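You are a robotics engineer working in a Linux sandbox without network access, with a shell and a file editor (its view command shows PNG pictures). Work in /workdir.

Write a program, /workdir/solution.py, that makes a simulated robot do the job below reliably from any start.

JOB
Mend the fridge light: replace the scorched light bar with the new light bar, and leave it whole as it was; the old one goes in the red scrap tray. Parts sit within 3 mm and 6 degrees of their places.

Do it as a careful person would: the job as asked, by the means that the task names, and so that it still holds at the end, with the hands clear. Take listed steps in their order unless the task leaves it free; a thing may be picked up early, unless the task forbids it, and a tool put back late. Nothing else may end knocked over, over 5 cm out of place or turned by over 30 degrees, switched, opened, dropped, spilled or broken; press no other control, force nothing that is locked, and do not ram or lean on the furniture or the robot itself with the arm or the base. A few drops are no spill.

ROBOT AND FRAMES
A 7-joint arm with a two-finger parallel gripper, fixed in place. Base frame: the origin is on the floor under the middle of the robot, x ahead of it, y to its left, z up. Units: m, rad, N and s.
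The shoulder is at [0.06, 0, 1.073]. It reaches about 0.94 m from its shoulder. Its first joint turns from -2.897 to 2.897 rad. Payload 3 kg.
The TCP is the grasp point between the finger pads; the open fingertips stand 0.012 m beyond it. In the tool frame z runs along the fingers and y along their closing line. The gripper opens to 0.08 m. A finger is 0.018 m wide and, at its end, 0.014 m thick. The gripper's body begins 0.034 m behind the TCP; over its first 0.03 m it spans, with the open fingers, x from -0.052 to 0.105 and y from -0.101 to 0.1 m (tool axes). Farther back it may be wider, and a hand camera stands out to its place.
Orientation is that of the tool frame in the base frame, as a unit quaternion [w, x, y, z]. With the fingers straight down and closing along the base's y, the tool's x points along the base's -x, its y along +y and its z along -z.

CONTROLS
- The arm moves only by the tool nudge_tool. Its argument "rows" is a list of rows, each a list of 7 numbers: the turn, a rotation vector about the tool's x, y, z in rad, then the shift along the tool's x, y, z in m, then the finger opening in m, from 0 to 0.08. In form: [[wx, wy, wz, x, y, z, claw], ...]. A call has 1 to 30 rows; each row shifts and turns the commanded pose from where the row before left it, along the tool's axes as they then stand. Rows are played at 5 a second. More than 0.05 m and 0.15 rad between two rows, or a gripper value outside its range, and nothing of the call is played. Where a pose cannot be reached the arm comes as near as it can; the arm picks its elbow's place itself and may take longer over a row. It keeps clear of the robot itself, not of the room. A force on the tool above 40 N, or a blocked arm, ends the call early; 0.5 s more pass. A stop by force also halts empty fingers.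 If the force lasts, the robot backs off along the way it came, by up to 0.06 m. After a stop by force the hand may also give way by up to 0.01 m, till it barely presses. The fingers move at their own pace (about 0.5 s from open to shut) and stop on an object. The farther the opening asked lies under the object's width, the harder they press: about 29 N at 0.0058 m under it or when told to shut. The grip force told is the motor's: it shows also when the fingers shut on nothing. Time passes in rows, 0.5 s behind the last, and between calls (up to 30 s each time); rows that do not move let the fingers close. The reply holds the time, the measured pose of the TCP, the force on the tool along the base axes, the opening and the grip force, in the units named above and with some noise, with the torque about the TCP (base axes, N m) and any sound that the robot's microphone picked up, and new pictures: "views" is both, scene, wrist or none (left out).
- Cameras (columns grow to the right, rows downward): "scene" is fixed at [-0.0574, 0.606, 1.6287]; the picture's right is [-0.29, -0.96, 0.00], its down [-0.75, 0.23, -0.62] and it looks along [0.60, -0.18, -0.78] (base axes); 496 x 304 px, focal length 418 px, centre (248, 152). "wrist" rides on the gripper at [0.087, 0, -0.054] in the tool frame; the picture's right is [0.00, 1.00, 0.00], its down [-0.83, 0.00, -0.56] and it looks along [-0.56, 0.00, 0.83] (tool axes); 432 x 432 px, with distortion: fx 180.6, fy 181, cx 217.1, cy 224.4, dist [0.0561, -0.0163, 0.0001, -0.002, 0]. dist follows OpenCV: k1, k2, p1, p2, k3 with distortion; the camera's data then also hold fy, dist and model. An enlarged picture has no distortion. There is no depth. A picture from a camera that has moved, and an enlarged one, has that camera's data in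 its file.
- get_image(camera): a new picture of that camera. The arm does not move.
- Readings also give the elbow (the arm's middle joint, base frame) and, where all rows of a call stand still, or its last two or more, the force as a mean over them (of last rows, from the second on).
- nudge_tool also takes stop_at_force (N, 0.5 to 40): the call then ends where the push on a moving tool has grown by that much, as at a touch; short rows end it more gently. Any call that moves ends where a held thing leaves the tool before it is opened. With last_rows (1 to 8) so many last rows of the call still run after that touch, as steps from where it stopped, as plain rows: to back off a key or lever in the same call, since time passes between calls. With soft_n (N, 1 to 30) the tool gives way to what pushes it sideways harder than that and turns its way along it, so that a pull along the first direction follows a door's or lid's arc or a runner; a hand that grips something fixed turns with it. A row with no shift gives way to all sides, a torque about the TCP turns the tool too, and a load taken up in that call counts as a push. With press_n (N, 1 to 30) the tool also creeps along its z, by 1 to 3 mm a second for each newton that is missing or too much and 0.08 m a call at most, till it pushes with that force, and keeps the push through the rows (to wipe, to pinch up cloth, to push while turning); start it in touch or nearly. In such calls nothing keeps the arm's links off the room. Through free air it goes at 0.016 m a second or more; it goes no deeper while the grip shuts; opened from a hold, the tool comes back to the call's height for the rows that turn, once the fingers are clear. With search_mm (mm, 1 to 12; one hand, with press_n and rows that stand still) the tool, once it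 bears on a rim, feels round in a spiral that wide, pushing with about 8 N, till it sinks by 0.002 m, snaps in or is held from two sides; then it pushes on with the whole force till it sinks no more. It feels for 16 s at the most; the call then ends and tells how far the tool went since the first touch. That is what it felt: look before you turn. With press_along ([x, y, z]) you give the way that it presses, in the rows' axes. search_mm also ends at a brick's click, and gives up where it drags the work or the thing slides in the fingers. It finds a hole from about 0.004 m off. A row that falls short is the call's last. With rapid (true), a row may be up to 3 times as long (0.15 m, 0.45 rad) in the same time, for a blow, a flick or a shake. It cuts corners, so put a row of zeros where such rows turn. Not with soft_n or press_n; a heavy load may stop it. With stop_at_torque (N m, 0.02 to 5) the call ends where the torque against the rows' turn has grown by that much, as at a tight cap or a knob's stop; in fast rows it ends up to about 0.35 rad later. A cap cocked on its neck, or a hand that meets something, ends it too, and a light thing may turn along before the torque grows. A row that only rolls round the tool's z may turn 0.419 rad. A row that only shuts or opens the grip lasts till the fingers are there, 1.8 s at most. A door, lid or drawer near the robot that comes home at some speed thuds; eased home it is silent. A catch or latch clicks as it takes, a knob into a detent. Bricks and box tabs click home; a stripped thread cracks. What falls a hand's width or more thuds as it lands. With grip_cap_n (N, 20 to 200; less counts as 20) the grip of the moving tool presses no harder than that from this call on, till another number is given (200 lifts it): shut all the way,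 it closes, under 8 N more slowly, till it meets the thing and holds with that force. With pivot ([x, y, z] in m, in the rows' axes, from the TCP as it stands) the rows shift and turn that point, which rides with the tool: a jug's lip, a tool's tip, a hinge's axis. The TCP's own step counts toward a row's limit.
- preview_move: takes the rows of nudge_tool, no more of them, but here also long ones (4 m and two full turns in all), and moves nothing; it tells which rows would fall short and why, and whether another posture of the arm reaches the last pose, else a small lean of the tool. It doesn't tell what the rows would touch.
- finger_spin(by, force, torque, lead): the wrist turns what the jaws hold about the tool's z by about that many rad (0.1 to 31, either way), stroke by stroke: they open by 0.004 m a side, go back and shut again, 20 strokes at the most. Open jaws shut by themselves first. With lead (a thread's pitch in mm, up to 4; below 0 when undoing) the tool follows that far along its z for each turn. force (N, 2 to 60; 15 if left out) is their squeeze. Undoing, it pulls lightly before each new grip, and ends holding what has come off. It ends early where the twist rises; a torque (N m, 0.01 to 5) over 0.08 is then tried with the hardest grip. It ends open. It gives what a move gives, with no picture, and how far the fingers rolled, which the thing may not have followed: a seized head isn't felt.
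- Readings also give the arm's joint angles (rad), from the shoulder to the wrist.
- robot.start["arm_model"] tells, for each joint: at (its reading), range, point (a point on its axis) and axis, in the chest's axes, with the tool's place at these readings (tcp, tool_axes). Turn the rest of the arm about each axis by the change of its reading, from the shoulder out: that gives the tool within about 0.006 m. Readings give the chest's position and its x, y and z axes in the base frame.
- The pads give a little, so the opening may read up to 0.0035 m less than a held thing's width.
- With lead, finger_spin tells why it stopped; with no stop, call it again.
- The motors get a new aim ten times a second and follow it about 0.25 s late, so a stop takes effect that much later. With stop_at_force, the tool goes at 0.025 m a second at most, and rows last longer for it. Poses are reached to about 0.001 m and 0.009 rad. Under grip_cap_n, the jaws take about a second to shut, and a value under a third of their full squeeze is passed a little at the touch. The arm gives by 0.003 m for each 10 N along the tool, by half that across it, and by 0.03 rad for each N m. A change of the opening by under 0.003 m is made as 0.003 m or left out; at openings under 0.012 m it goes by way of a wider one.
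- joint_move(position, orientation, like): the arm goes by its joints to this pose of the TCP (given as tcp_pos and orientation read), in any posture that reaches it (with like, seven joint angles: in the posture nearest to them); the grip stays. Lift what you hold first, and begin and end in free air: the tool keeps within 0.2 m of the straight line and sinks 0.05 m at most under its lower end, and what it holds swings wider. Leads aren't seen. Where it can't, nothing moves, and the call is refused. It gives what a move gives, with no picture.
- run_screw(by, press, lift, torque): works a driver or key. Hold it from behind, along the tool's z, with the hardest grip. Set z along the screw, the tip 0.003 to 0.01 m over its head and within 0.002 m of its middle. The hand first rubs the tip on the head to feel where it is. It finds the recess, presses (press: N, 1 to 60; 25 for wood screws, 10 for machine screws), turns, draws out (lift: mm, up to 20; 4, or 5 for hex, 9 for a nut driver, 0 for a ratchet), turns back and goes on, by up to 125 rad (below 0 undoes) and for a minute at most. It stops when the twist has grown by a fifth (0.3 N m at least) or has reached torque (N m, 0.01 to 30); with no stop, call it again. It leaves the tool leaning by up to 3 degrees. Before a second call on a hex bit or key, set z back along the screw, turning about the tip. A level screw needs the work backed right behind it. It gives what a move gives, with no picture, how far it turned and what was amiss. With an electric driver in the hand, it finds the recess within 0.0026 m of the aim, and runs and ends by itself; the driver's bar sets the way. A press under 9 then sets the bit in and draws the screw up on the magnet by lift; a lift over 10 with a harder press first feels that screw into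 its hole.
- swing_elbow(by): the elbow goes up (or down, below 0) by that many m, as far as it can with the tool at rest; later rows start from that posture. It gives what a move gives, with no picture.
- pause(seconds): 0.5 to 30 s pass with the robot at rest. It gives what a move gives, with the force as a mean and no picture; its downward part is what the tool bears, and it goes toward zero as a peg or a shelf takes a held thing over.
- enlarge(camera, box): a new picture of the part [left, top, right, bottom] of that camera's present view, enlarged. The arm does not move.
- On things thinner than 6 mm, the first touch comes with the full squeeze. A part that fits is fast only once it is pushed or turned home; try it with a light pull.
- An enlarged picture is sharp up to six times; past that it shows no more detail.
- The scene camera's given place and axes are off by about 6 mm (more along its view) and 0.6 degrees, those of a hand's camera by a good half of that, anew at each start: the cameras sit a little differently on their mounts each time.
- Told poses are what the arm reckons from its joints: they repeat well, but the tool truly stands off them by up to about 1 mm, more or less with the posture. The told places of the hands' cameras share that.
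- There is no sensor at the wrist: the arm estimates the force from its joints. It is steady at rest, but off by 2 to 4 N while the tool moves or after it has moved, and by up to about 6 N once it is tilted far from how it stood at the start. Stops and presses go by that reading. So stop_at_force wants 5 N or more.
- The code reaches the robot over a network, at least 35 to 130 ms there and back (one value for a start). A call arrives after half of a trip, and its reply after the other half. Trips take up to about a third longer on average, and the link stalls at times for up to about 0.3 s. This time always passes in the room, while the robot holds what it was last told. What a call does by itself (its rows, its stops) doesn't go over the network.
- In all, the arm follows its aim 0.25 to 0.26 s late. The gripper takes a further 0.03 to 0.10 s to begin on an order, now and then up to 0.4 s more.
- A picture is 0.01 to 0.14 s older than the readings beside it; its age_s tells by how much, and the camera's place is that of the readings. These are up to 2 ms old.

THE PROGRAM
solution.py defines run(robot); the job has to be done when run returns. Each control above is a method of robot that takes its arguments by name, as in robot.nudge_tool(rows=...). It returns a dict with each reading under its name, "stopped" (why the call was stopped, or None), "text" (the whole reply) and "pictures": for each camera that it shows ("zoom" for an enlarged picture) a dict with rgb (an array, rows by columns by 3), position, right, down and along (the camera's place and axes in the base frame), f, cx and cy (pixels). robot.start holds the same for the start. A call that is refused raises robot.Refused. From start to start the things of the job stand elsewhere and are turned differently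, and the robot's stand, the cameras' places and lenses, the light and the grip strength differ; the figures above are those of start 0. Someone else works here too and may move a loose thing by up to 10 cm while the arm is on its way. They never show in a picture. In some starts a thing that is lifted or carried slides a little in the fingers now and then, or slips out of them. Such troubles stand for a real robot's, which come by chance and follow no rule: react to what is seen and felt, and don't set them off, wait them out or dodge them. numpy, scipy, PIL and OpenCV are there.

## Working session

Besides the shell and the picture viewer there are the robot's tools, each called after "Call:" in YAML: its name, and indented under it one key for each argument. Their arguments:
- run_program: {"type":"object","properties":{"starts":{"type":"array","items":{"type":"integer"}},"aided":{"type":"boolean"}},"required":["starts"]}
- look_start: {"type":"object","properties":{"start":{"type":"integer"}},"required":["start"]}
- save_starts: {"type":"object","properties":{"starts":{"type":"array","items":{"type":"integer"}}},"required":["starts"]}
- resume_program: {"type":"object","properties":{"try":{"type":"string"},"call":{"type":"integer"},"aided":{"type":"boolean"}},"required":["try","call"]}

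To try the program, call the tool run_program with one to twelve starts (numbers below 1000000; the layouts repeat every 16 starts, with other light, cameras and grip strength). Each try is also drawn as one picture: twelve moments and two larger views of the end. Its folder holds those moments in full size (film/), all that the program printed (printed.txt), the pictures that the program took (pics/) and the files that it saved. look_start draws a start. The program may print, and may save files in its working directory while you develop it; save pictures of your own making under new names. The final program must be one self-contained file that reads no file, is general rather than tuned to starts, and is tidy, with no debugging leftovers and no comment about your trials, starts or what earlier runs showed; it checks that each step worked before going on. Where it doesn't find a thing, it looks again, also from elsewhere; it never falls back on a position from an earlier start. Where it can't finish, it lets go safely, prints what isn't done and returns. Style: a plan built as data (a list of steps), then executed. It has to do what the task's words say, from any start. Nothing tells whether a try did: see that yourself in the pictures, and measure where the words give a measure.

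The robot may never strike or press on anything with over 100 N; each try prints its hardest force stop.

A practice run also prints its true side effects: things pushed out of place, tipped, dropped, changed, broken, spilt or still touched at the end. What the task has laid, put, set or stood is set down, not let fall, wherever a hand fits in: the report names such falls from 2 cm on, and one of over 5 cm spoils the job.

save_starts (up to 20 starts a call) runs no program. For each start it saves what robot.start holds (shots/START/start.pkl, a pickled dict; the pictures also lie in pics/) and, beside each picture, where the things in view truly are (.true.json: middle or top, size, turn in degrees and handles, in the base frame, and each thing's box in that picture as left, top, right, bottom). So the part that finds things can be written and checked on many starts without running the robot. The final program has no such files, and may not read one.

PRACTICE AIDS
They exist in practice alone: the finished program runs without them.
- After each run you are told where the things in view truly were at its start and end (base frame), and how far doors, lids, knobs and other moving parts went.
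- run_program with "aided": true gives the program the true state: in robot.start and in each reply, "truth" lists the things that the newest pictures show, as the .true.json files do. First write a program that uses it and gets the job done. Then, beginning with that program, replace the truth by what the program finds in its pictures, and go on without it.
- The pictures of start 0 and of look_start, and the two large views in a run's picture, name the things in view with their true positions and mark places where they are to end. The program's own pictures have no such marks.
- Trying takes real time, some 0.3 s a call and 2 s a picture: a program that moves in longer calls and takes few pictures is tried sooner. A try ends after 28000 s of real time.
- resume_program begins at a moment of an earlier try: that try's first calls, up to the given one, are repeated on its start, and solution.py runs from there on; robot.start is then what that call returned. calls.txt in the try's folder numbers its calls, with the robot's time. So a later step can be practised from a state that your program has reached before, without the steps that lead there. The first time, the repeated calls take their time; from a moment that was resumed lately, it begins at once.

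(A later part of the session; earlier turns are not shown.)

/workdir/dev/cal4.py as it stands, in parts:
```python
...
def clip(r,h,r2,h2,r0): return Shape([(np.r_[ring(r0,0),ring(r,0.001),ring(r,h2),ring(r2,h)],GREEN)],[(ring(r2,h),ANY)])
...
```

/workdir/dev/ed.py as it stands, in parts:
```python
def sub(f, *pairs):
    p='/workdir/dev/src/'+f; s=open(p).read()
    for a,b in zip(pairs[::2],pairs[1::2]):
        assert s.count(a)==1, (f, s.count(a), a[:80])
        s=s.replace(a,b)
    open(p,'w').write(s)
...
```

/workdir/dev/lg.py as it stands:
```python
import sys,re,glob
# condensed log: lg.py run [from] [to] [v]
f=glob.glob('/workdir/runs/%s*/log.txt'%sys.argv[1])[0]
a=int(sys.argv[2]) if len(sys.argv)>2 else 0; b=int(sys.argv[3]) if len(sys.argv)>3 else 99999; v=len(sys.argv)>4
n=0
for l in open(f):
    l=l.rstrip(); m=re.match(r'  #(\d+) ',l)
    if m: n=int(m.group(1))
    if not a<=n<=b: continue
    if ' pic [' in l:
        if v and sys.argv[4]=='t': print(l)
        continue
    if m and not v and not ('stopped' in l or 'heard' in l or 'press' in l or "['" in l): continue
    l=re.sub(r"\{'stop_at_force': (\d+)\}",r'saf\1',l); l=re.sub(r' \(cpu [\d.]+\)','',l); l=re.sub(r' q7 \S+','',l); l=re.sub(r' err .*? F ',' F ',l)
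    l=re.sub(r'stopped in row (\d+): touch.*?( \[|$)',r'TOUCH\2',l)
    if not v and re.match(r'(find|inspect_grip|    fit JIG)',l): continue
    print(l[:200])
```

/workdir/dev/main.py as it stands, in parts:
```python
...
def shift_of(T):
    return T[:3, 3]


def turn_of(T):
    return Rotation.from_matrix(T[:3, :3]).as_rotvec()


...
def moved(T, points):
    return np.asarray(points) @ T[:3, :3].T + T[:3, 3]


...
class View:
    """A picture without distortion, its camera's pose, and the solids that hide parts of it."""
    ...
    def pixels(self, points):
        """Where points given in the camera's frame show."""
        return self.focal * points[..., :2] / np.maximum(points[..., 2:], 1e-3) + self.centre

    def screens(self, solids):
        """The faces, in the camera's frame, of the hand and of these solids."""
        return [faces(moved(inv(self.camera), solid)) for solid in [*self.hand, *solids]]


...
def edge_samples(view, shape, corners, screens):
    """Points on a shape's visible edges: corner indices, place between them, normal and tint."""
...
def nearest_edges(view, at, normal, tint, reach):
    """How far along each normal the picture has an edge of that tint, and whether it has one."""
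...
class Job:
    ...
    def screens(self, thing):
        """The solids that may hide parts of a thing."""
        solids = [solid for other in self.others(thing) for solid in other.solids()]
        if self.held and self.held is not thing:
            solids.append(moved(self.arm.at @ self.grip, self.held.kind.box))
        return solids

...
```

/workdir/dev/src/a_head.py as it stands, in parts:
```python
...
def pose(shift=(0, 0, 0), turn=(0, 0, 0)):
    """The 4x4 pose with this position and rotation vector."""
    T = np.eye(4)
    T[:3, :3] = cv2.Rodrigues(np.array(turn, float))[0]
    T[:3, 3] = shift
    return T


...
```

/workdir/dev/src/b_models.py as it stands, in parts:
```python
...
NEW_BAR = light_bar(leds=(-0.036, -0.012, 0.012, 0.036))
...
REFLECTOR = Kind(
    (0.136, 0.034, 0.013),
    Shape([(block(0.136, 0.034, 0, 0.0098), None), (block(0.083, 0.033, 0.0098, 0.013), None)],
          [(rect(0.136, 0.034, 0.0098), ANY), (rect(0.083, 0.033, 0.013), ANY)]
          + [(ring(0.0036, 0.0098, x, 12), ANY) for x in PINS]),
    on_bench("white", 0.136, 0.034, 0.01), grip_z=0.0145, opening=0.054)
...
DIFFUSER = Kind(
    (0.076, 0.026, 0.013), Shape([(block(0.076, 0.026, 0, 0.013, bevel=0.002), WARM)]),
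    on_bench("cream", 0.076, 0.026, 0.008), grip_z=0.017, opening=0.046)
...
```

```bash
cd /workdir && python3 dev/lg.py 010 0 125 v | cut -c1-190
```

```text
hunt
  #1 t2.8 n11  at 359.6 404.8 1100.3 | -2 0 -2206  F [0.7, -1.1, -0.1] w80.0/80 g0
    matches white [[0.544, 0.262, 0.628, 2.4], [0.168, 0.484, 0.788, 2.3], [0.143, 0.332, 0.571, 3.0]]
    fit COVERED_JIG sup 0.92  at 267.6 623.1 741.2 | 1 1 2347  moved -7.5 -0.2 1.2 | 1 -0 -53
hunt
  #4 t5.9 n3  at 133.1 -115.3 359.6 | 3 -1 -1234  F [-0.1, -1.2, -1.9] w80.0/80 g0
    matches red [[0.674, 0.293, 0.38, 2.3], [0.07, 0.371, 0.345, 3.1], [0.066, 0.746, 0.723, 1.0]]
    fit TRAY sup 1.00  at 190.8 -155.8 -1.8 | 1 1 3094  moved 0.4 4.1 -1.8 | 1 -1 -1
    matches white [[0.356, 0.418, 0.513, 1.7], [0.201, 0.211, 0.703, 1.0], [0.156, 0.316, 0.578, 1.1]]
    fit NEW_BAR sup 0.88  at 185.4 28.3 -0.3 | -0 0 2536  moved -2.0 0.9 -0.3 | 0 0 41
    matches white [[0.381, 0.381, 0.855, 6.02], [0.246, 0.278, 0.565, 5.6], [0.208, 0.428, 0.683, 0.63]]
    fit LEAFLET sup 1.00  at -106.4 211.0 -0.0 | -0 0 168  moved -33.8 -17.8 -0.0 | 0 0 -364
calibrate
  #10 t17.7 n13  at -3.3 40.2 125.3 | 0 0 -1498  F [0.1, -1.7, 1.1] w80.0/80 g0
  #12 t23.2 n24  at -2.6 -39.4 125.6 | -2 -6 1503  F [0.2, -1.1, 0.7] w80.0/80 g0
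  #14 t26.3 n12  at 0.1 0.0 125.0 | -0 -0 -7  F [-0.1, -1.3, -0.1] w80.0/80 g0
  #16 t28.1 n6 saf6 at -0.1 -0.1 97.1 | -0 -0 -2  F [0.5, -1.4, 0.5] w20.6/20 g0
  #17 t30.1 n12 saf6 at -0.4 -0.2 87.4 | -0 -0 -2  F [0.1, -1.9, 0.1] w20.4/20 g0 stopped in row 7: the force on the tool changed by as much a
  #18 t30.9 n1  at -0.0 -0.2 124.2 | -4 -2 -0  F [-0.4, -1.6, -0.1] w80.0/80 g0
   correction -0.4 1.3 0.9 | -9 -4 -8 jig 271.7 625.8 740.0 | 0 0 -786
move cover bench
find cover
  #19 t31.9 n1  at -0.0 0.1 126.1 | -4 -2 -3  F [-0.7, -1.6, -0.9] w80.0/80 g0
    fit JIG sup 1.00  at 0.0 0.3 0.0 | 0 -0 -1  moved 0.0 0.3 0.0 | 0 -0 -1
    fit COVER sup 1.00  at -0.3 -0.1 34.4 | -0 2 1  moved -0.2 0.2 0.4 | -0 2 0
pick cover
  #21 t33.4 n1  at -0.1 0.2 96.6 | -1 -3 -2  F [-0.6, -0.3, -0.3] w74.0/74 g0
  #22 t35.3 n7 saf6 at -0.3 -0.4 66.1 | -4 -2 -2  F [0.3, -0.7, -0.2] w74.0/74 g0
  #23 t37.1 n5  at -0.4 -0.0 66.1 | -1 -3 -2  F [0.0, -0.5, 0.0] w50.3/0 g36
  #24 t38.9 n6  at 0.1 0.1 82.6 | -1 -3 -2  F [-0.2, 0.2, -0.8] w50.3/0 g36  ['heard: pop']
  #25 t39.8 n2  at 0.0 -0.2 110.3 | -4 -2 -2  F [1.1, -1.9, -1.5] w50.4/0 g36
   grip -0.1 -0.0 31.7 | 0 -4 -0
lay
  #26 t41.8 n6  at 24.8 137.3 83.8 | 1 -2 1  F [-0.3, -1.8, -1.0] w50.4/0 g36
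inspect_grip
    fit COVER sup 0.98  at 24.8 137.3 52.3 | 0 -1 1  moved 0.3 0.4 -0.0 | -0 -3 1
   grip -0.4 -0.4 31.7 | 0 -1 -1
  #28 t44.5 n10 saf6 at 25.1 137.3 37.0 | 1 -2 1  F [0.8, -1.0, -1.1] w50.4/0 g36
  #29 t46.2 n7 saf6 at 25.2 137.9 32.1 | 1 -2 1  F [0.5, -1.9, 0.4] w50.4/0 g36 stopped in row 5: the force on the tool changed by as much a
  #30 t47.3 n2  at 25.2 137.9 32.0 | 1 -2 1  F [0.7, -1.7, -0.3] w74.4/74 g0
  #31 t49.1 n5  at 24.7 138.0 83.8 | 1 -2 1  F [-0.2, -2.8, -0.2] w74.4/74 g0
    fit COVER sup 1.00  at 25.2 137.8 0.4 | -0 1 -0  moved -0.4 -0.6 0.4 | -0 1 -2
move diffuser bench
find diffuser
  #33 t51.3 n7  at 0.6 -0.1 125.5 | 1 -2 1  F [-0.7, -0.3, 0.7] w80.0/80 g0
    fit JIG sup 1.00  at 0.0 -0.1 0.0 | -0 -0 0  moved 0.0 -0.1 0.0 | -0 -0 0
    fit DIFFUSER sup 0.61  at -0.4 -0.6 56.4 | 0 1 2  moved -0.4 -0.4 0.4 | 0 1 1
pick diffuser
  #35 t52.8 n1  at -0.3 -0.4 102.8 | 1 -2 0  F [-0.8, -0.6, 0.1] w46.0/46 g0
  #36 t54.8 n7 saf6 at -0.1 -0.2 73.1 | 1 -2 0  F [-0.1, -1.2, 1.2] w46.0/46 g0
  #37 t56.5 n5  at -0.0 -0.1 73.2 | 1 -2 0  F [-0.1, -1.3, 1.0] w25.0/0 g36
  #38 t58.3 n6  at 0.1 -0.1 89.9 | 1 -2 0  F [0.0, -1.4, -1.2] w25.0/0 g36
  #39 t59.1 n1  at 0.1 -0.1 94.8 | 1 -2 0  F [-0.8, -0.4, -0.9] w25.0/0 g36
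   grip 0.4 -0.0 16.8 | 0 -3 -0
lay
  #40 t60.9 n6  at 0.2 -137.0 68.9 | 0 0 0  F [0.2, -1.1, 1.1] w25.0/0 g35
inspect_grip
    fit DIFFUSER sup 1.00  at 0.4 -137.3 52.1 | 1 -1 -0  moved 0.7 0.3 -0.0 | 0 -2 1
   grip -0.3 -0.3 16.9 | -0 -1 -1
  #42 t63.6 n10 saf6 at -0.2 -136.8 22.3 | 0 0 0  F [-1.5, -1.7, 0.3] w25.0/0 g36
  #43 t65.2 n7 saf6 at -0.5 -137.1 17.2 | 1 -2 0  F [-0.4, -1.0, 0.0] w25.0/0 g36 stopped in row 5: the force on the tool changed by as much a
  #44 t66.4 n2  at -0.5 -137.1 17.1 | 1 -2 0  F [-0.3, -1.0, 0.0] w46.0/46 g0
  #45 t67.9 n5  at -0.4 -137.0 69.5 | 1 -2 0  F [-1.4, 0.0, -0.2] w46.0/46 g0
    fit DIFFUSER sup 0.98  at -0.1 -137.1 0.9 | -0 -1 -0  moved 0.1 -0.4 0.9 | -0 -1 -1
move first clip bench
find first clip
  #47 t70.0 n7  at -0.7 1.4 124.8 | -4 -2 0  F [-0.1, -2.6, -1.0] w80.0/80 g0
    fit JIG sup 1.00  at 0.2 0.3 0.0 | 0 -0 -1  moved 0.2 0.3 0.0 | 0 -0 -1
    fit CLIP sup 1.00  at 55.8 -0.0 56.1 | -0 0 1  moved 0.1 0.3 0.1 | -0 0 0
pick first clip
  #49 t71.6 n4  at 55.5 0.8 101.8 | 1 -2 1  F [0.0, -2.2, 1.3] w36.4/36 g0
  #50 t73.5 n7 saf6 at 55.9 0.8 70.8 | 1 -2 1  F [0.1, -0.7, -0.1] w36.4/36 g0
  #51 t75.3 n5  at 55.9 0.1 70.8 | 1 -2 1  F [-1.1, -3.6, 1.0] w15.1/0 g36
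  #52 t77.1 n6  at 55.5 1.2 87.5 | 1 -2 1  F [0.3, -1.6, -0.9] w15.1/0 g37  ['heard: pop']
  #53 t77.8 n1  at 55.6 0.9 93.1 | 1 -2 1  F [-0.5, -1.9, -1.2] w15.1/0 g36
   grip 0.1 -0.0 14.7 | -0 -2 -0
lay
  #54 t80.1 n7  at -112.4 -99.0 66.8 | 1 -2 1  F [0.4, -1.9, 0.4] w15.1/0 g36
inspect_grip
    fit CLIP sup 1.00  at -113.3 -99.5 52.7 | -0 -0 2  moved -0.1 0.3 0.6 | -0 0 0
   grip 0.2 -0.3 14.1 | 0 -2 -0
  #56 t82.8 n10 saf6 at -112.6 -99.4 18.3 | 1 -2 1  F [-0.8, -2.9, 0.2] w15.1/0 g36
  #57 t84.5 n7 saf6 at -112.9 -98.7 14.7 | 1 -2 1  F [-2.0, -2.3, 0.7] w15.1/0 g36 stopped in row 5: the force on the tool changed by as much a
  #58 t85.6 n2  at -112.9 -98.7 14.6 | 1 -2 1  F [-1.9, -2.3, 0.3] w36.2/36 g0
  #59 t87.2 n5  at -112.3 -99.2 65.7 | -2 -1 1  F [-0.7, -1.1, -1.0] w36.2/36 g0
    fit CLIP sup 1.00  at -113.1 -98.9 0.5 | -0 -0 1  moved -0.1 -0.6 0.5 | -0 -0 -0
move second clip bench
find second clip
  #61 t89.3 n7  at 0.5 1.2 124.7 | -6 -2 3  F [-0.3, -0.1, -0.7] w79.6/80 g0
    fit JIG sup 1.00  at 0.2 -0.1 0.0 | -0 -0 0  moved 0.2 -0.1 0.0 | -0 -0 0
    fit CLIP sup 1.00  at -56.9 -0.1 56.4 | -0 -0 1  moved -0.4 0.2 0.4 | -0 -0 -0
pick second clip
  #63 t90.9 n4  at -57.3 1.8 101.8 | -1 -3 1  F [-0.2, -2.7, 1.5] w36.0/36 g0
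  #64 t92.9 n7 saf6 at -56.7 1.6 70.8 | -3 -3 1  F [0.5, -2.1, 0.4] w36.0/36 g0
  #65 t94.6 n5  at -56.6 0.2 70.7 | -5 -4 1  F [-2.1, -5.9, 1.1] w15.1/0 g36
  #66 t96.4 n6  at -56.9 1.3 87.6 | -1 -3 1  F [-0.8, -1.3, 0.2] w15.1/0 g36  ['heard: pop']
  #67 t97.2 n1  at -56.8 1.1 93.4 | -1 -3 1  F [-0.1, -0.1, 0.2] w15.1/0 g36
   grip 0.3 -0.0 14.3 | 0 -4 -0
lay
  #68 t99.3 n6  at -87.2 -149.0 65.4 | -1 -3 1  F [-0.7, -0.5, 0.1] w15.1/0 g36
inspect_grip
    fit CLIP sup 1.00  at -87.2 -149.1 51.7 | -2 1 2  moved 0.5 0.3 0.3 | -0 0 0
   grip -0.2 -0.3 13.9 | 0 -4 -0
  #70 t101.9 n10 saf6 at -87.6 -149.0 18.5 | -1 -3 1  F [-0.5, -1.6, -1.1] w15.1/0 g36
  #71 t103.5 n7 saf6 at -88.2 -148.7 14.5 | -1 -3 1  F [-0.6, -0.3, -0.1] w15.1/0 g36 stopped in row 5: the force on the tool changed by as much a
  #72 t104.7 n2  at -88.2 -148.7 14.5 | -1 -3 1  F [-0.3, -0.2, -0.7] w36.2/36 g0
  #73 t106.3 n5  at -87.7 -149.1 65.6 | -1 -3 1  F [-0.5, -1.3, -0.8] w36.2/36 g0
    fit CLIP sup 1.00  at -88.3 -148.9 0.4 | -0 -0 1  moved -0.3 -0.4 0.4 | -0 -0 -0
move reflector bench
find reflector
  #75 t108.6 n8  at 0.5 1.9 124.2 | -3 3 3  F [0.1, -0.8, -0.7] w79.6/80 g0
    fit JIG sup 1.00  at -0.4 0.1 0.0 | -0 -0 0  moved -0.4 0.1 0.0 | -0 -0 0
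    fit REFLECTOR sup 0.72  at -0.2 -0.3 46.2 | -0 -0 0  moved -0.1 0.1 0.2 | -0 -0 -1
pick reflector
  #77 t109.5 n1  at -0.4 1.4 90.4 | -1 2 1  F [0.3, -1.2, 0.4] w53.6/54 g0
  #78 t111.5 n7 saf6 at -0.9 1.3 60.5 | -1 2 1  F [0.4, -0.8, 0.5] w53.6/54 g0
  #79 t113.2 n5  at -0.9 0.6 60.3 | -3 1 1  F [-1.4, -1.5, 0.6] w33.1/0 g36
  #80 t115.0 n6  at -0.3 0.8 75.9 | -5 2 1  F [-3.8, -4.2, -1.0] w33.1/0 g36
  #81 t116.0 n2  at -0.1 1.8 92.7 | -1 2 1  F [0.8, -2.5, 0.4] w33.1/0 g36
   grip -0.7 -0.0 14.1 | -0 1 0
lay
  #82 t118.4 n8  at -226.5 -61.2 66.6 | 4 6 1  F [-0.2, -1.6, 1.6] w33.1/0 g36
inspect_grip
    fit REFLECTOR sup 0.89  at -225.9 -61.6 52.2 | 4 7 1  moved -0.2 0.3 -0.2 | -0 4 0
   grip -0.6 -0.3 14.3 | 0 -3 -0
  #84 t121.1 n10 saf6 at -226.0 -61.4 19.0 | -0 -4 1  F [-0.2, -0.3, -0.4] w33.1/0 g37
  #85 t122.8 n7 saf6 at -226.3 -60.7 14.4 | -0 -4 1  F [-0.1, -0.9, -0.4] w33.1/0 g36 stopped in row 5: the force on the tool changed by as much a
  #86 t123.9 n2  at -226.3 -60.7 14.4 | -0 -4 1  F [-0.2, -1.0, -0.7] w54.1/54 g0
  #87 t125.5 n5  at -225.8 -60.6 65.8 | -3 -3 1  F [-1.6, -1.6, 0.3] w54.1/54 g0
    fit REFLECTOR sup 0.91  at -225.5 -61.0 0.7 | -0 -2 -1  moved 0.1 -0.5 0.7 | -0 -2 -2
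move scorched bar tray
find scorched bar
  #89 t128.0 n9  at -1.0 1.9 125.5 | 0 0 1  F [-0.3, -0.8, 0.6] w80.0/80 g0
    fit JIG sup 0.99  at 0.6 0.2 -0.0 | 0 -0 -1  moved 0.6 0.2 -0.0 | 0 -0 -1
    fit SCORCHED_BAR sup 0.75  at -0.4 0.1 33.9 | -0 4 0  moved 0.2 0.7 -0.1 | -0 4 -2
pick scorched bar
  #91 t129.2 n2  at -1.7 2.2 81.4 | 1 -2 2  F [-1.2, -1.2, 0.6] w38.2/38 g0
  #92 t131.1 n7 saf6 at -0.7 2.2 50.4 | 1 -2 2  F [0.7, -1.4, -0.5] w38.2/38 g0
  #93 t132.9 n5  at -1.2 0.6 50.3 | -3 -3 2  F [-3.2, -6.0, 1.1] w23.2/0 g36
  #94 t134.7 n6  at -0.9 0.7 65.2 | -3 -3 2  F [-2.9, -6.6, -2.2] w23.2/0 g36
  #95 t135.6 n2  at -1.1 2.3 95.3 | 1 -2 2  F [0.0, -0.8, -1.7] w23.2/0 g36
   grip -0.8 -0.0 16.4 | -0 -7 -0
find scrap tray
  #96 t138.0 n9  at 186.8 -160.8 90.4 | 0 -6 -56  F [1.0, -0.8, -0.9] w23.2/0 g36
    fit TRAY sup 0.99  at 189.6 -155.8 -0.2 | -0 1 3092  moved -1.2 -6.8 -0.2 | -0 1 5
lay
  #98 t139.4 n3  at 188.3 -153.7 72.1 | 0 -6 -47  F [0.6, -1.2, -0.7] w23.2/0 g36
inspect_grip
    fit SCORCHED_BAR sup 0.81  at 188.2 -154.0 56.4 | 0 -4 -48  moved -0.5 0.3 0.1 | -0 -3 -0
   grip -0.2 -0.3 16.3 | 0 -4 0
  #100 t142.1 n10 saf6 at 188.1 -153.0 25.3 | 0 -6 -47  F [0.3, -0.6, -0.3] w23.2/0 g36
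  #101 t143.7 n7 saf6 at 188.2 -153.2 20.3 | -0 -4 -47  F [0.5, -1.1, 0.4] w23.2/0 g36 stopped in row 5: the force on the tool changed by as much a
  #102 t144.9 n2  at 188.2 -153.2 20.3 | -0 -4 -47  F [0.6, -1.1, 0.3] w34.3/34 g0
  #103 t146.4 n5  at 188.6 -153.5 72.7 | -0 -4 -47  F [-0.5, -0.9, -1.9] w34.3/34 g0
    fit SCORCHED_BAR sup 0.88  at 188.9 -153.2 4.4 | 0 0 -48  moved 0.4 -0.4 0.7 | 0 0 -1
move new bar seat
find new bar
  #105 t148.6 n7  at 183.1 23.8 68.9 | -1 2 -615  F [0.0, -1.6, -0.2] w38.2/38 g0
    fit NEW_BAR sup 0.14  at 179.1 24.0 0.2 | -0 0 2522  moved 5.3 0.8 0.2 | -0 0 -6
hunt
  #107 t152.5 n16  at 200.4 -74.6 360.0 | 4 2 -1398  F [-0.9, -2.0, -0.3] w80.0/80 g0
    matches white [[0.355, 0.425, 0.518, 1.7], [0.3, 0.16, 0.546, 2.3], [0.26, 0.068, 0.746, 2.3]]
    fit NEW_BAR sup 0.95  at 184.2 30.6 -0.2 | -0 1 2531  moved -1.2 1.1 -0.2 | 0 0 44
  #110 t158.4 n16  at 183.4 33.2 69.1 | -3 1 -612  F [-0.3, -1.2, 0.5] w37.9/38 g0
    fit NEW_BAR sup 0.87  at 183.8 30.6 0.0 | -2 1 2531  moved 0.3 0.3 0.2 | 0 2 0
pick new bar
  #112 t159.4 n1  at 183.6 33.1 68.7 | -5 2 -612  F [-0.1, -1.6, 0.2] w37.9/38 g0
  #113 t162.2 n11 saf6 at 183.1 33.0 17.3 | -3 1 -612  F [0.2, -0.7, 0.5] w37.9/38 g0
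  #114 t163.9 n5  at 183.1 32.8 17.2 | -3 1 -612  F [0.0, -0.5, 0.3] w23.2/0 g36
  #115 t165.3 n4  at 183.8 33.0 69.5 | -5 2 -612  F [-0.3, -0.7, 0.1] w23.2/0 g36
   grip -1.9 -0.0 17.2 | 0 2 0
fit
  #116 t167.3 n7  at -2.4 2.8 95.4 | 4 -0 -0  F [0.5, -2.3, -1.9] w23.2/0 g36
inspect_grip
    fit NEW_BAR sup 0.77  at -0.4 2.7 78.9 | 3 -1 1  moved 0.5 0.4 0.5 | -0 -1 1
   grip -2.3 -0.4 16.7 | 0 3 -1
  #118 t168.2 n1  at -3.4 2.5 84.6 | 6 2 -1  F [-0.3, -2.5, 0.3] w23.2/0 g36
  #119 t168.9 n1  at -2.3 0.6 83.6 | -6 4 -1  F [-0.3, -1.8, 0.4] w23.2/0 g36
  #120 t171.1 n8 saf6 at -2.7 0.4 55.0 | -3 3 -1  F [0.0, -2.1, 1.4] w23.2/0 g36
  #121 t172.7 n6 saf6 at -2.8 0.5 51.0 | -3 3 -1  F [0.0, -1.0, 2.3] w23.2/0 g36 stopped in row 5: the force on the tool changed by as much a
  #122 t173.9 n2  at -2.8 0.5 51.0 | -3 3 -1  F [0.0, -0.7, 2.3] w38.2/38 g0
  #123 t175.6 n6  at -0.3 0.6 124.4 | -3 3 -1  F [0.5, -1.4, -0.9] w38.2/38 g0
    fit JIG sup 1.00  at -0.5 -0.1 0.0 | 0 -0 1  moved -0.5 -0.1 0.0 | 0 -0 1
    fit NEW_BAR sup 0.86  at 0.1 0.6 33.8 | -0 3 -1  moved -0.4 0.4 -0.2 | -0 3 0
move reflector seat
find reflector
  #125 t178.3 n9  at -226.0 -60.5 66.7 | -3 3 -2  F [0.5, -1.3, -0.3] w54.3/54 g0
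```

```bash
cd /workdir && ls runs/ runs/010_start5 && ls runs/010_start5/fit | grep jpg | tr '\n' ' '
```

```text
runs/:
002_start1
003_start3
004_start3
005_start5
006_start0
006_start1
006_start2
006_start4
006_start6
006_start7
006_start8
006_start9
007_start5
008_start5
009_start5
010_start5

runs/010_start5:
calls.txt
film
film.png
fit
log.txt
pics
printed.txt
solution.py
003_1_COVERED_JIG.jpg 006_2_TRAY.jpg 007_3_NEW_BAR.jpg 008_4_LEAFLET.jpg 020_5_JIG.jpg 020_6_COVER.jpg 027_7_COVER.jpg 032_8_COVER.jpg 034_10_DIFFUSER.jpg 034_9_JIG.jpg 041_11_DIFFUSER.jpg 046_12_DIFFUSER.jpg 048_13_JIG.jpg 048_14_CLIP.jpg 055_15_CLIP.jpg 060_16_CLIP.jpg 062_17_JIG.jpg 062_18_CLIP.jpg 069_19_CLIP.jpg 074_20_CLIP.jpg 076_21_JIG.jpg 076_22_REFLECTOR.jpg 083_23_REFLECTOR.jpg 088_24_REFLECTOR.jpg 090_25_JIG.jpg 090_26_SCORCHED_BAR.jpg 097_27_TRAY.jpg 099_28_SCORCHED_BAR.jpg 104_29_SCORCHED_BAR.jpg 106_30_NEW_BAR.jpg 109_31_NEW_BAR.jpg 111_32_NEW_BAR.jpg 117_33_NEW_BAR.jpg 124_34_JIG.jpg 124_35_NEW_BAR.jpg 126_36_REFLECTOR.jpg 132_37_REFLECTOR.jpg 139_38_JIG.jpg 139_39_REFLECTOR.jpg 141_40_JIG.jpg 141_41_REFLECTOR.jpg 148_42_REFLECTOR.jpg 154_43_JIG.jpg 154_44_REFLECTOR.jpg 156_45_JIG.jpg 156_46_REFLECTOR.jpg 163_47_REFLECTOR.jpg 169_48_JIG.jpg 169_49_REFLECTOR.jpg 171_50_JIG.jpg 171_51_REFLECTOR.jpg 178_52_REFLECTOR.jpg 184_53_JIG.jpg 184_54_REFLECTOR.jpg 186_55_CLIP.jpg 192_56_CLIP.jpg 199_57_JIG.jpg 199_58_CLIP.jpg 201_59_CLIP.jpg 208_60_CLIP.jpg 215_61_JIG.jpg 215_62_CLIP.jpg 217_63_DIFFUSER.jpg 224_64_DIFFUSER.jpg 229_65_DIFFUSER.jpg 231_66_DIFFUSER.jpg 237_67_DIFFUSER.jpg 245_68_JIG.jpg 245_69_DIFFUSER.jpg 247_70_JIG.jpg 247_71_DIFFUSER.jpg 254_72_DIFFUSER.jpg 260_73_JIG.jpg 260_74_DIFFUSER.jpg 262_75_COVER.jpg 268_76_COVER.jpg 275_77_JIG.jpg 275_78_COVER.jpg 
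```

```bash
cd /workdir && python3 dev/lg.py 010 185 232 v | cut -c1-190; python3 dev/lg.py 010 262 280 v | cut -c1-190
```

```text
  #185 t248.7 n8  at -87.9 -148.7 68.1 | -4 0 0  F [-1.3, 0.0, 0.5] w35.8/36 g0
    fit CLIP sup 1.00  at -87.5 -148.8 0.6 | -0 -0 0  moved 0.4 -0.1 0.2 | -0 0 0
pick second clip
  #187 t249.6 n1  at -87.9 -148.6 67.9 | -4 0 -2  F [-1.1, -0.1, 0.2] w35.8/36 g0
  #188 t252.4 n11 saf6 at -87.2 -149.0 16.4 | -4 0 -2  F [0.6, -2.0, 0.8] w35.8/36 g0
  #189 t254.2 n5  at -87.2 -149.0 16.5 | -4 0 -2  F [0.7, -2.0, 0.8] w15.1/0 g36
  #190 t255.6 n4  at -87.7 -148.6 68.2 | -4 0 -2  F [-0.1, -1.9, -0.6] w15.1/0 g37
   grip 0.3 -0.0 15.9 | -0 0 0
fit
  #191 t257.3 n6  at -55.0 0.6 94.1 | -4 0 -2  F [0.0, -1.5, 0.4] w15.1/0 g36
inspect_grip
    fit CLIP sup 1.00  at -55.8 0.1 77.7 | -4 -1 -3  moved -0.1 0.3 -0.2 | -0 0 -0
   grip 0.4 -0.3 16.1 | 0 0 0
  #193 t258.4 n1  at -55.4 0.1 83.3 | -3 1 -2  F [0.2, -0.5, 0.6] w15.1/0 g36
  #194 t259.3 n2 saf6 at -55.4 0.2 75.9 | -3 1 -2  F [0.3, -1.6, 0.8] w15.1/0 g36
  #195 t260.7 n6 saf6 at -55.4 0.3 74.2 | -3 1 -2  F [0.1, -1.3, 2.0] w15.1/0 g36 stopped in row 4: the force on the tool changed by as much a
  #196 t262.4 n6 {'press_n': 28} at -55.9 0.2 72.7 | 3 3 -2  F [-2.2, -11.1, 27.3] w15.1/0 g36  ['heard: snap']
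  #197 t264.4 n2  at -55.9 0.2 72.7 | 3 3 -2  F [0.0, -1.4, 1.6] w36.2/36 g0
  #198 t266.4 n7  at 0.5 0.4 111.2 | -4 0 -2  F [0.9, -0.5, 0.3] w36.2/36 g0
    fit JIG sup 1.00  at 0.1 0.1 -0.0 | 0 -0 -1  moved 0.1 0.1 -0.0 | 0 -0 -1
    fit CLIP sup 1.00  at -56.5 -0.1 56.5 | -0 -0 1  moved -0.4 0.1 0.5 | -0 -0 0
move first clip seat
find first clip
  #200 t268.6 n7  at -113.3 -98.7 54.2 | -6 -2 -2  F [1.0, -1.7, -0.2] w36.2/36 g0
    fit CLIP sup 1.00  at -112.8 -99.1 0.3 | -0 -0 1  moved 0.3 -0.3 -0.2 | -0 0 -0
pick first clip
  #202 t269.5 n1  at -112.8 -98.9 53.8 | -6 -2 -2  F [0.9, -1.9, -0.5] w36.2/36 g0
  #203 t272.2 n11 saf6 at -112.6 -98.9 12.8 | -6 -2 -2  F [-1.3, -2.6, 1.8] w36.0/36 g0 stopped in row 11: the force on the tool changed by as much
  #204 t272.9 n1  at -112.8 -99.1 13.9 | -6 -2 -2  F [-0.9, -1.7, 0.8] w36.2/36 g0
  #205 t274.7 n5  at -112.8 -99.1 14.0 | -6 -2 -2  F [-0.9, -1.9, 0.8] w15.1/0 g36
  #206 t276.1 n4  at -112.3 -99.5 67.3 | -6 -2 -2  F [0.0, -1.7, -1.5] w15.1/0 g36
   grip -0.1 -0.0 13.7 | 0 -2 -0
fit
  #207 t278.1 n7  at 56.4 -0.0 91.8 | -4 0 -2  F [0.5, -1.9, 0.3] w15.1/0 g36
inspect_grip
    fit CLIP sup 1.00  at 56.5 -0.2 79.1 | -4 0 -3  moved -0.1 0.4 0.6 | -0 0 0
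   grip 0.0 -0.4 13.1 | 0 -2 -0
  #209 t279.1 n1  at 56.6 -0.4 79.4 | -6 -2 -2  F [0.4, -1.5, 0.3] w15.1/0 g36
  #210 t280.0 n2 saf6 at 56.2 -0.2 72.2 | -6 -2 -2  F [0.9, 0.3, 0.2] w15.1/0 g36
  #211 t281.3 n6 saf6 at 56.1 -0.2 71.0 | -6 -2 -2  F [1.5, -1.2, 1.1] w15.1/0 g36 stopped in row 3: the force on the tool changed by as much a
  #212 t283.1 n6 {'press_n': 28} at 55.9 0.1 69.7 | 1 -2 1  F [-2.4, -10.2, 28.7] w15.1/0 g36  ['heard: snap']
  #213 t285.1 n2  at 55.9 0.1 69.7 | 2 1 1  F [1.3, -1.5, -0.1] w36.2/36 g0
  #214 t287.0 n7  at 0.2 -0.2 111.6 | -6 -7 -1  F [0.6, -1.7, 0.1] w36.2/36 g0
    fit JIG sup 1.00  at -0.1 0.2 0.0 | -0 -0 0  moved -0.1 0.2 0.0 | -0 -0 0
    fit CLIP sup 0.94  at 56.0 0.0 56.1 | -0 -0 -0  moved -0.1 0.2 0.1 | -0 -0 -0
move diffuser seat
find diffuser
  #216 t289.2 n7  at -0.7 -137.7 56.8 | -3 1 -1  F [-0.3, -1.0, 0.8] w46.2/46 g0
    fit DIFFUSER sup 0.97  at -0.3 -137.4 0.7 | -0 -2 0  moved -0.1 0.1 -0.1 | -0 -1 0
pick diffuser
  #218 t290.2 n1  at -0.3 -137.7 56.8 | -3 3 -2  F [-0.2, -1.2, 0.5] w46.2/46 g0
  #219 t293.0 n11 saf6 at 0.0 -137.6 12.6 | -3 1 -2  F [-0.9, -1.7, 1.2] w46.0/46 g0 stopped in row 11: the force on the tool changed by as much
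  #220 t293.8 n1  at -0.2 -137.5 13.6 | -3 3 -2  F [-0.7, -1.2, 0.8] w46.2/46 g0
  #221 t295.6 n5  at -0.2 -137.5 13.5 | -3 3 -2  F [-0.6, -1.4, 0.8] w25.0/0 g36
  #222 t296.9 n4  at 0.3 -137.9 69.7 | -3 1 -1  F [-0.1, -0.8, -0.1] w25.0/0 g36
   grip 0.1 -0.0 12.8 | 0 5 0
lay
  #223 t298.2 n3  at 0.4 -137.5 64.3 | -6 4 -2  F [0.5, -0.4, 1.0] w25.0/0 g36
inspect_grip
    fit DIFFUSER sup 1.00  at 0.2 -137.9 51.4 | -4 -1 -1  moved -0.0 0.3 -0.4 | 0 2 1
   grip 0.1 -0.3 13.2 | -0 3 -1
  #225 t300.9 n10 saf6 at -0.0 -137.5 17.6 | -3 1 -2  F [1.0, -1.8, -0.1] w25.0/0 g36
  #226 t302.5 n7 saf6 at -0.3 -137.7 13.5 | -3 3 -2  F [0.5, -0.9, 0.7] w25.0/0 g36 stopped in row 5: the force on the tool changed by as much a
  #227 t303.7 n2  at -0.3 -137.6 13.5 | -3 3 -2  F [0.6, -0.9, 0.9] w46.0/46 g0
  #228 t305.2 n5  at 0.4 -138.1 65.0 | -6 4 -1  F [1.2, -1.3, 0.0] w46.0/46 g0
    fit DIFFUSER sup 0.97  at -0.3 -137.9 0.8 | -0 -1 -1  moved 0.1 -0.6 0.8 | -0 -1 -1
find diffuser
  #230 t306.6 n3  at 0.2 -137.7 69.7 | -3 3 -2  F [0.2, -0.1, 0.0] w46.0/46 g0
    fit DIFFUSER sup 0.97  at -0.3 -137.8 1.0 | -0 -2 -1  moved 0.0 0.1 0.2 | -0 -1 0
pick diffuser
  #232 t307.5 n1  at 0.2 -137.7 69.7 | -3 3 -2  F [0.3, -0.1, -0.1] w46.0/46 g0
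    fit COVER sup 1.00  at 25.6 137.5 0.3 | -0 1 0  moved 0.3 -0.3 -0.2 | 0 0 -0
pick cover
  #263 t342.3 n1  at 25.5 137.5 83.6 | 2 1 1  F [0.9, -1.3, -0.8] w74.1/74 g0
  #264 t345.1 n11 saf6 at 25.6 137.6 32.7 | 2 1 1  F [1.7, -0.6, 1.2] w74.1/74 g0
  #265 t347.0 n5  at 25.6 137.5 32.5 | 2 1 1  F [1.7, -0.6, 1.1] w50.4/0 g36
  #266 t348.4 n4  at 25.5 137.2 83.6 | 0 0 1  F [0.6, -1.1, -1.3] w50.4/0 g36
   grip -0.0 -0.0 32.2 | 0 -0 -0
fit
  #267 t350.3 n6  at 0.5 -0.5 110.3 | 2 1 1  F [-0.1, -1.4, -0.7] w50.4/0 g36
inspect_grip
    fit COVER sup 0.99  at 0.5 -0.4 78.6 | 1 -0 -1  moved 0.2 0.3 0.1 | -1 -0 -1
   grip -0.2 -0.3 32.2 | 1 -0 1
  #269 t351.4 n2  at 0.3 -0.3 71.9 | 2 1 1  F [1.2, -0.6, 0.6] w50.4/0 g36
  #270 t352.1 n1 saf6 at 0.2 -0.5 70.0 | 2 1 1  F [1.0, -0.5, -0.3] w50.4/0 g36
  #271 t353.4 n6 saf6 at 0.0 0.3 68.0 | 3 -1 1  F [0.7, -0.5, 1.3] w50.4/0 g36 stopped in row 4: the force on the tool changed by as much a
  #272 t355.2 n6 {'press_n': 28} at -0.0 0.2 66.5 | 6 2 -1  F [-1.8, -9.4, 27.5] w50.4/0 g36  ['heard: snap']
  #273 t357.2 n2  at -0.0 0.2 66.5 | 6 2 -1  F [1.1, -0.3, 0.9] w74.4/74 g0
  #274 t358.8 n5  at 0.3 -0.3 112.0 | 1 -2 -2  F [-0.6, -0.8, 1.1] w74.4/74 g0
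    fit JIG sup 1.00  at 0.1 -0.1 -0.0 | -0 -0 1  moved 0.1 -0.1 -0.0 | -0 -0 1
    fit COVER sup 1.00  at -0.4 -0.1 34.3 | -0 2 -2  moved -0.2 -0.2 0.3 | -0 2 -1
withdraw
  #276 t362.7 n16  at 44.9 -89.7 346.3 | 4 2 -1113  F [1.1, -0.2, 0.5] w80.0/80 g0
```

```bash
cd /workdir && cat > dev/pk.py <<'E'
import sys,pickle,glob,cv2,numpy as np
sys.path.insert(0,'/workdir/dev')
import main as M
from main import *
def load(pat):
    f=sorted(glob.glob('/workdir/runs/%s.pk'%pat))[0]
    d=pickle.load(open(f,'rb')); raw=cv2.imdecode(d['jpg'],1)
    c=d['camera']
    pic=dict(rgb=raw,f=d['focal'],cx=d['centre'][0]+.5,cy=d['centre'][1]+.5,position=c[:3,3],right=c[:3,0],down=c[:3,1],along=c[:3,2])
    v=View(pic,d['gains']); v.tool=d['tool']; v.hand=d['hand']; d['view']=v; d['file']=f
    return d
def tw(T): return ' '.join('%.1f' % v for v in shift_of(T) * 1000) + ' | ' + ' '.join('%.0f' % v for v in turn_of(T) * 1000)
def draw(view, shape, T, hidden, s=2, dots=True):
    im=np.clip(view.rgb,0,255).astype(np.uint8)[:,:,::-1].copy()
    im=cv2.resize(im,None,fx=s,fy=s,interpolation=cv2.INTER_CUBIC)
    if dots:
        c=moved(inv(view.camera)@T,shape.corners)
        i,j,t,normal,tint=edge_samples(view,shape,c,view.screens(hidden))
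        at=view.pixels(c[i]+t*(c[j]-c[i]))
        if len(i):
            off,found=nearest_edges(view,at,normal,tint,2.0)
            for a,o,g in zip(at,off,found):
                cv2.circle(im,tuple(((a+.5)*s*16-8).astype(int).tolist()),20,(0,255,0) if g and abs(o)<1.3 else (0,0,255) if g else (255,0,255),-1,cv2.LINE_AA,4)
    return im
E
python3 - <<'E'
import sys; sys.path.insert(0,'dev')
from pk import *
ims=[]
for p in ['076_22*','139_39*','034_10*','245_69*','090_26*','124_35*']:
    d=load('010_start5/fit/'+p); print(d['view'].size)
    im=draw(d['view'],None,None,None,1,False); ims.append(cv2.resize(im,(640,640),interpolation=cv2.INTER_CUBIC))
cv2.imwrite('pics/m1.png',np.vstack([np.hstack(ims[::2]),np.hstack(ims[1::2])]))
E
```

```text
[432 432]
[432 432]
[432 432]
[432 432]
[432 432]
[432 432]
```

View /workdir/pics/m1.png

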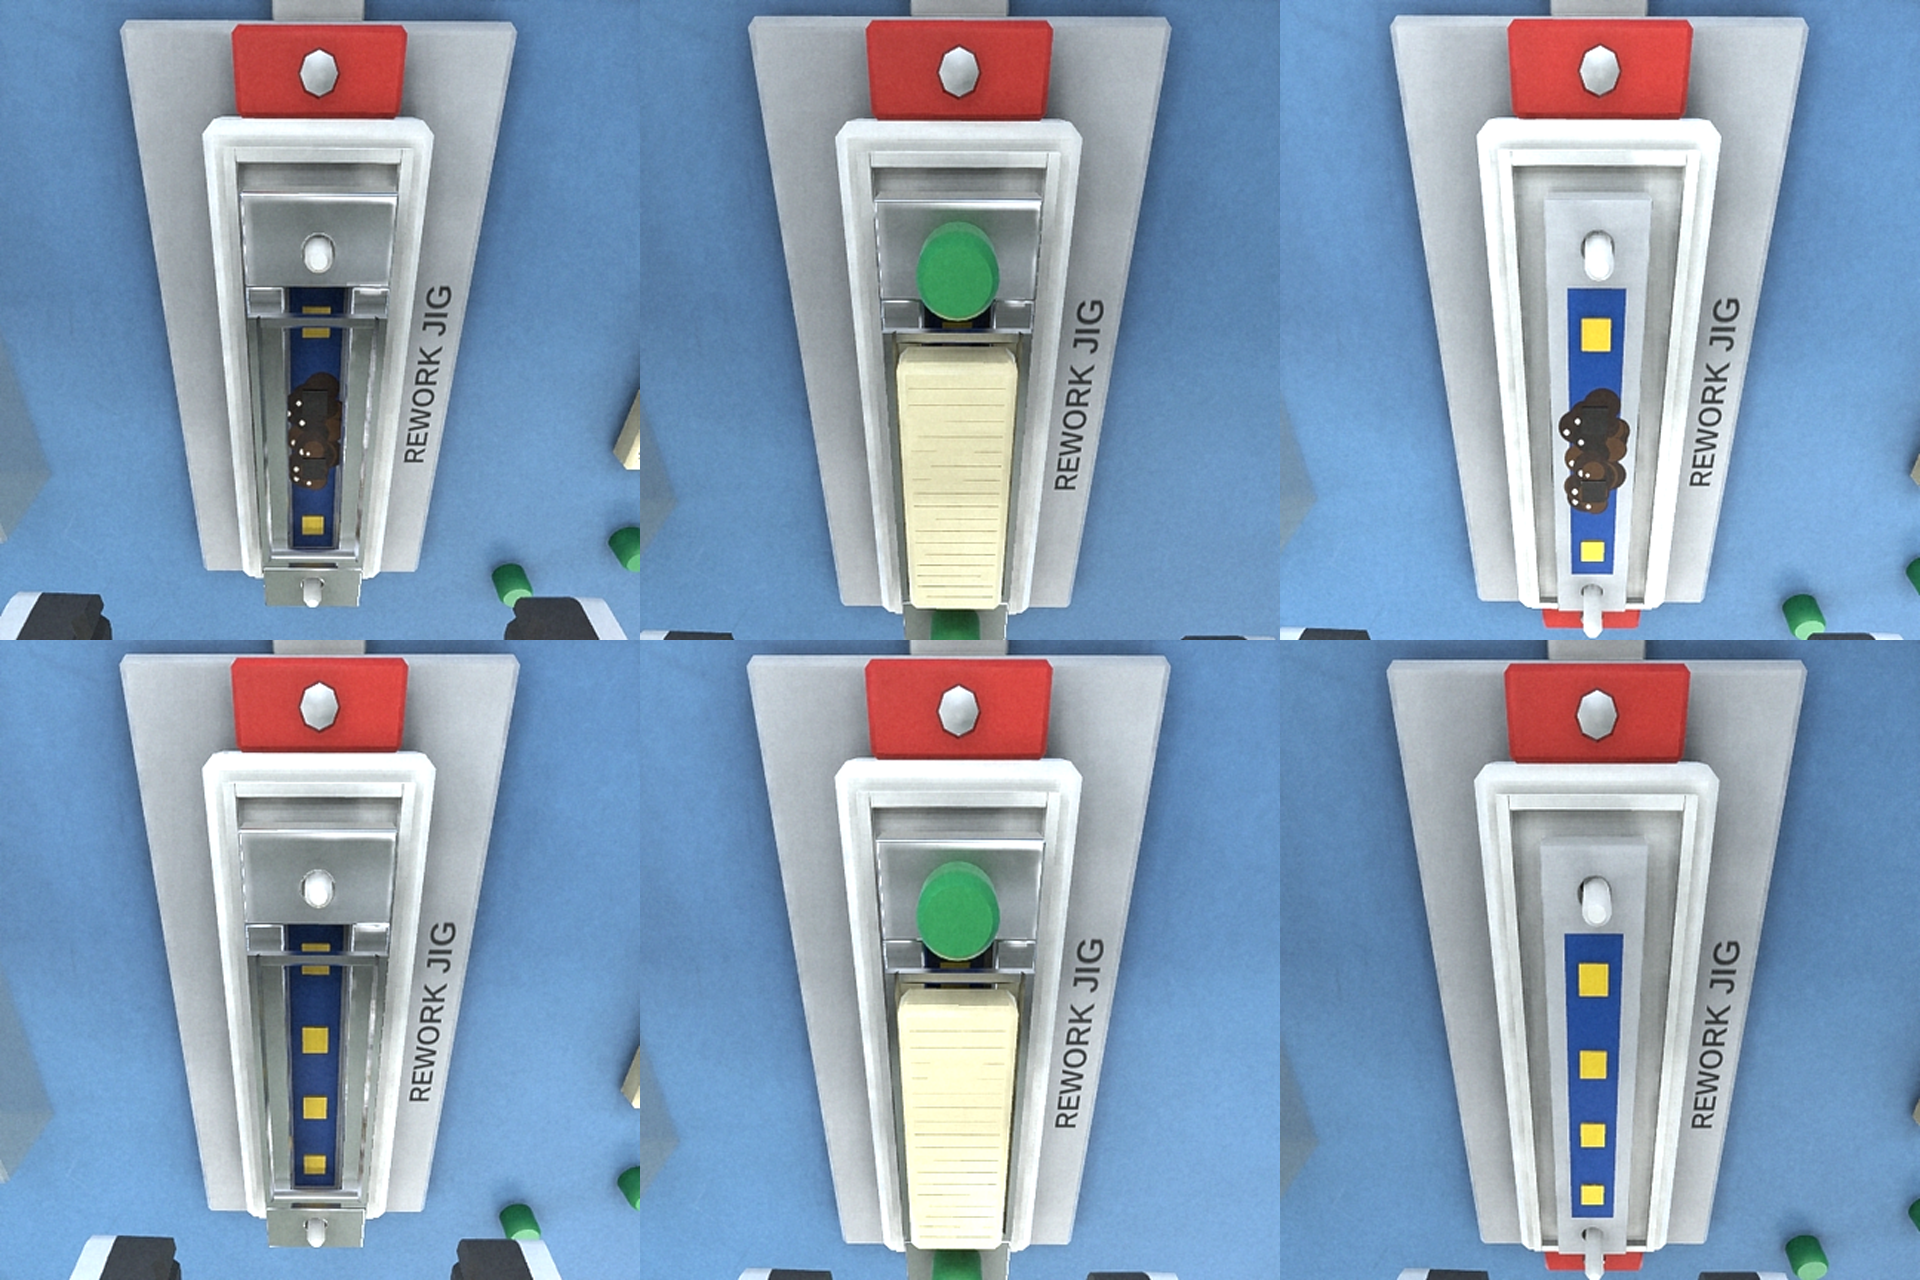

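```bash
cd /workdir && python3 - <<'E'
import sys; sys.path.insert(0,'dev')
from pk import *
ims=[]
for p,k,z in [('139_39*',REFLECTOR,.046),('245_69*',DIFFUSER,.056),('124_35*',NEW_BAR,.034)]:
    d=load('010_start5/fit/'+p)
    T=d['jig']@pose((0,0,z))
    print(tw(inv(d['jig'])@d['T']),d['sup'])
    im=draw(d['view'],k.shape,T,d['hidden'],3); ims.append(im[200:,380:920])
cv2.imwrite('pics/m1.png',np.hstack(ims))
E
```

```text
-0.1 0.0 47.5 | 0 -15 0 0.835
-0.3 -0.4 57.6 | -0 0 14 0.6984126984126984
0.1 0.6 33.8 | -0 3 -1 0.8558558558558559
```

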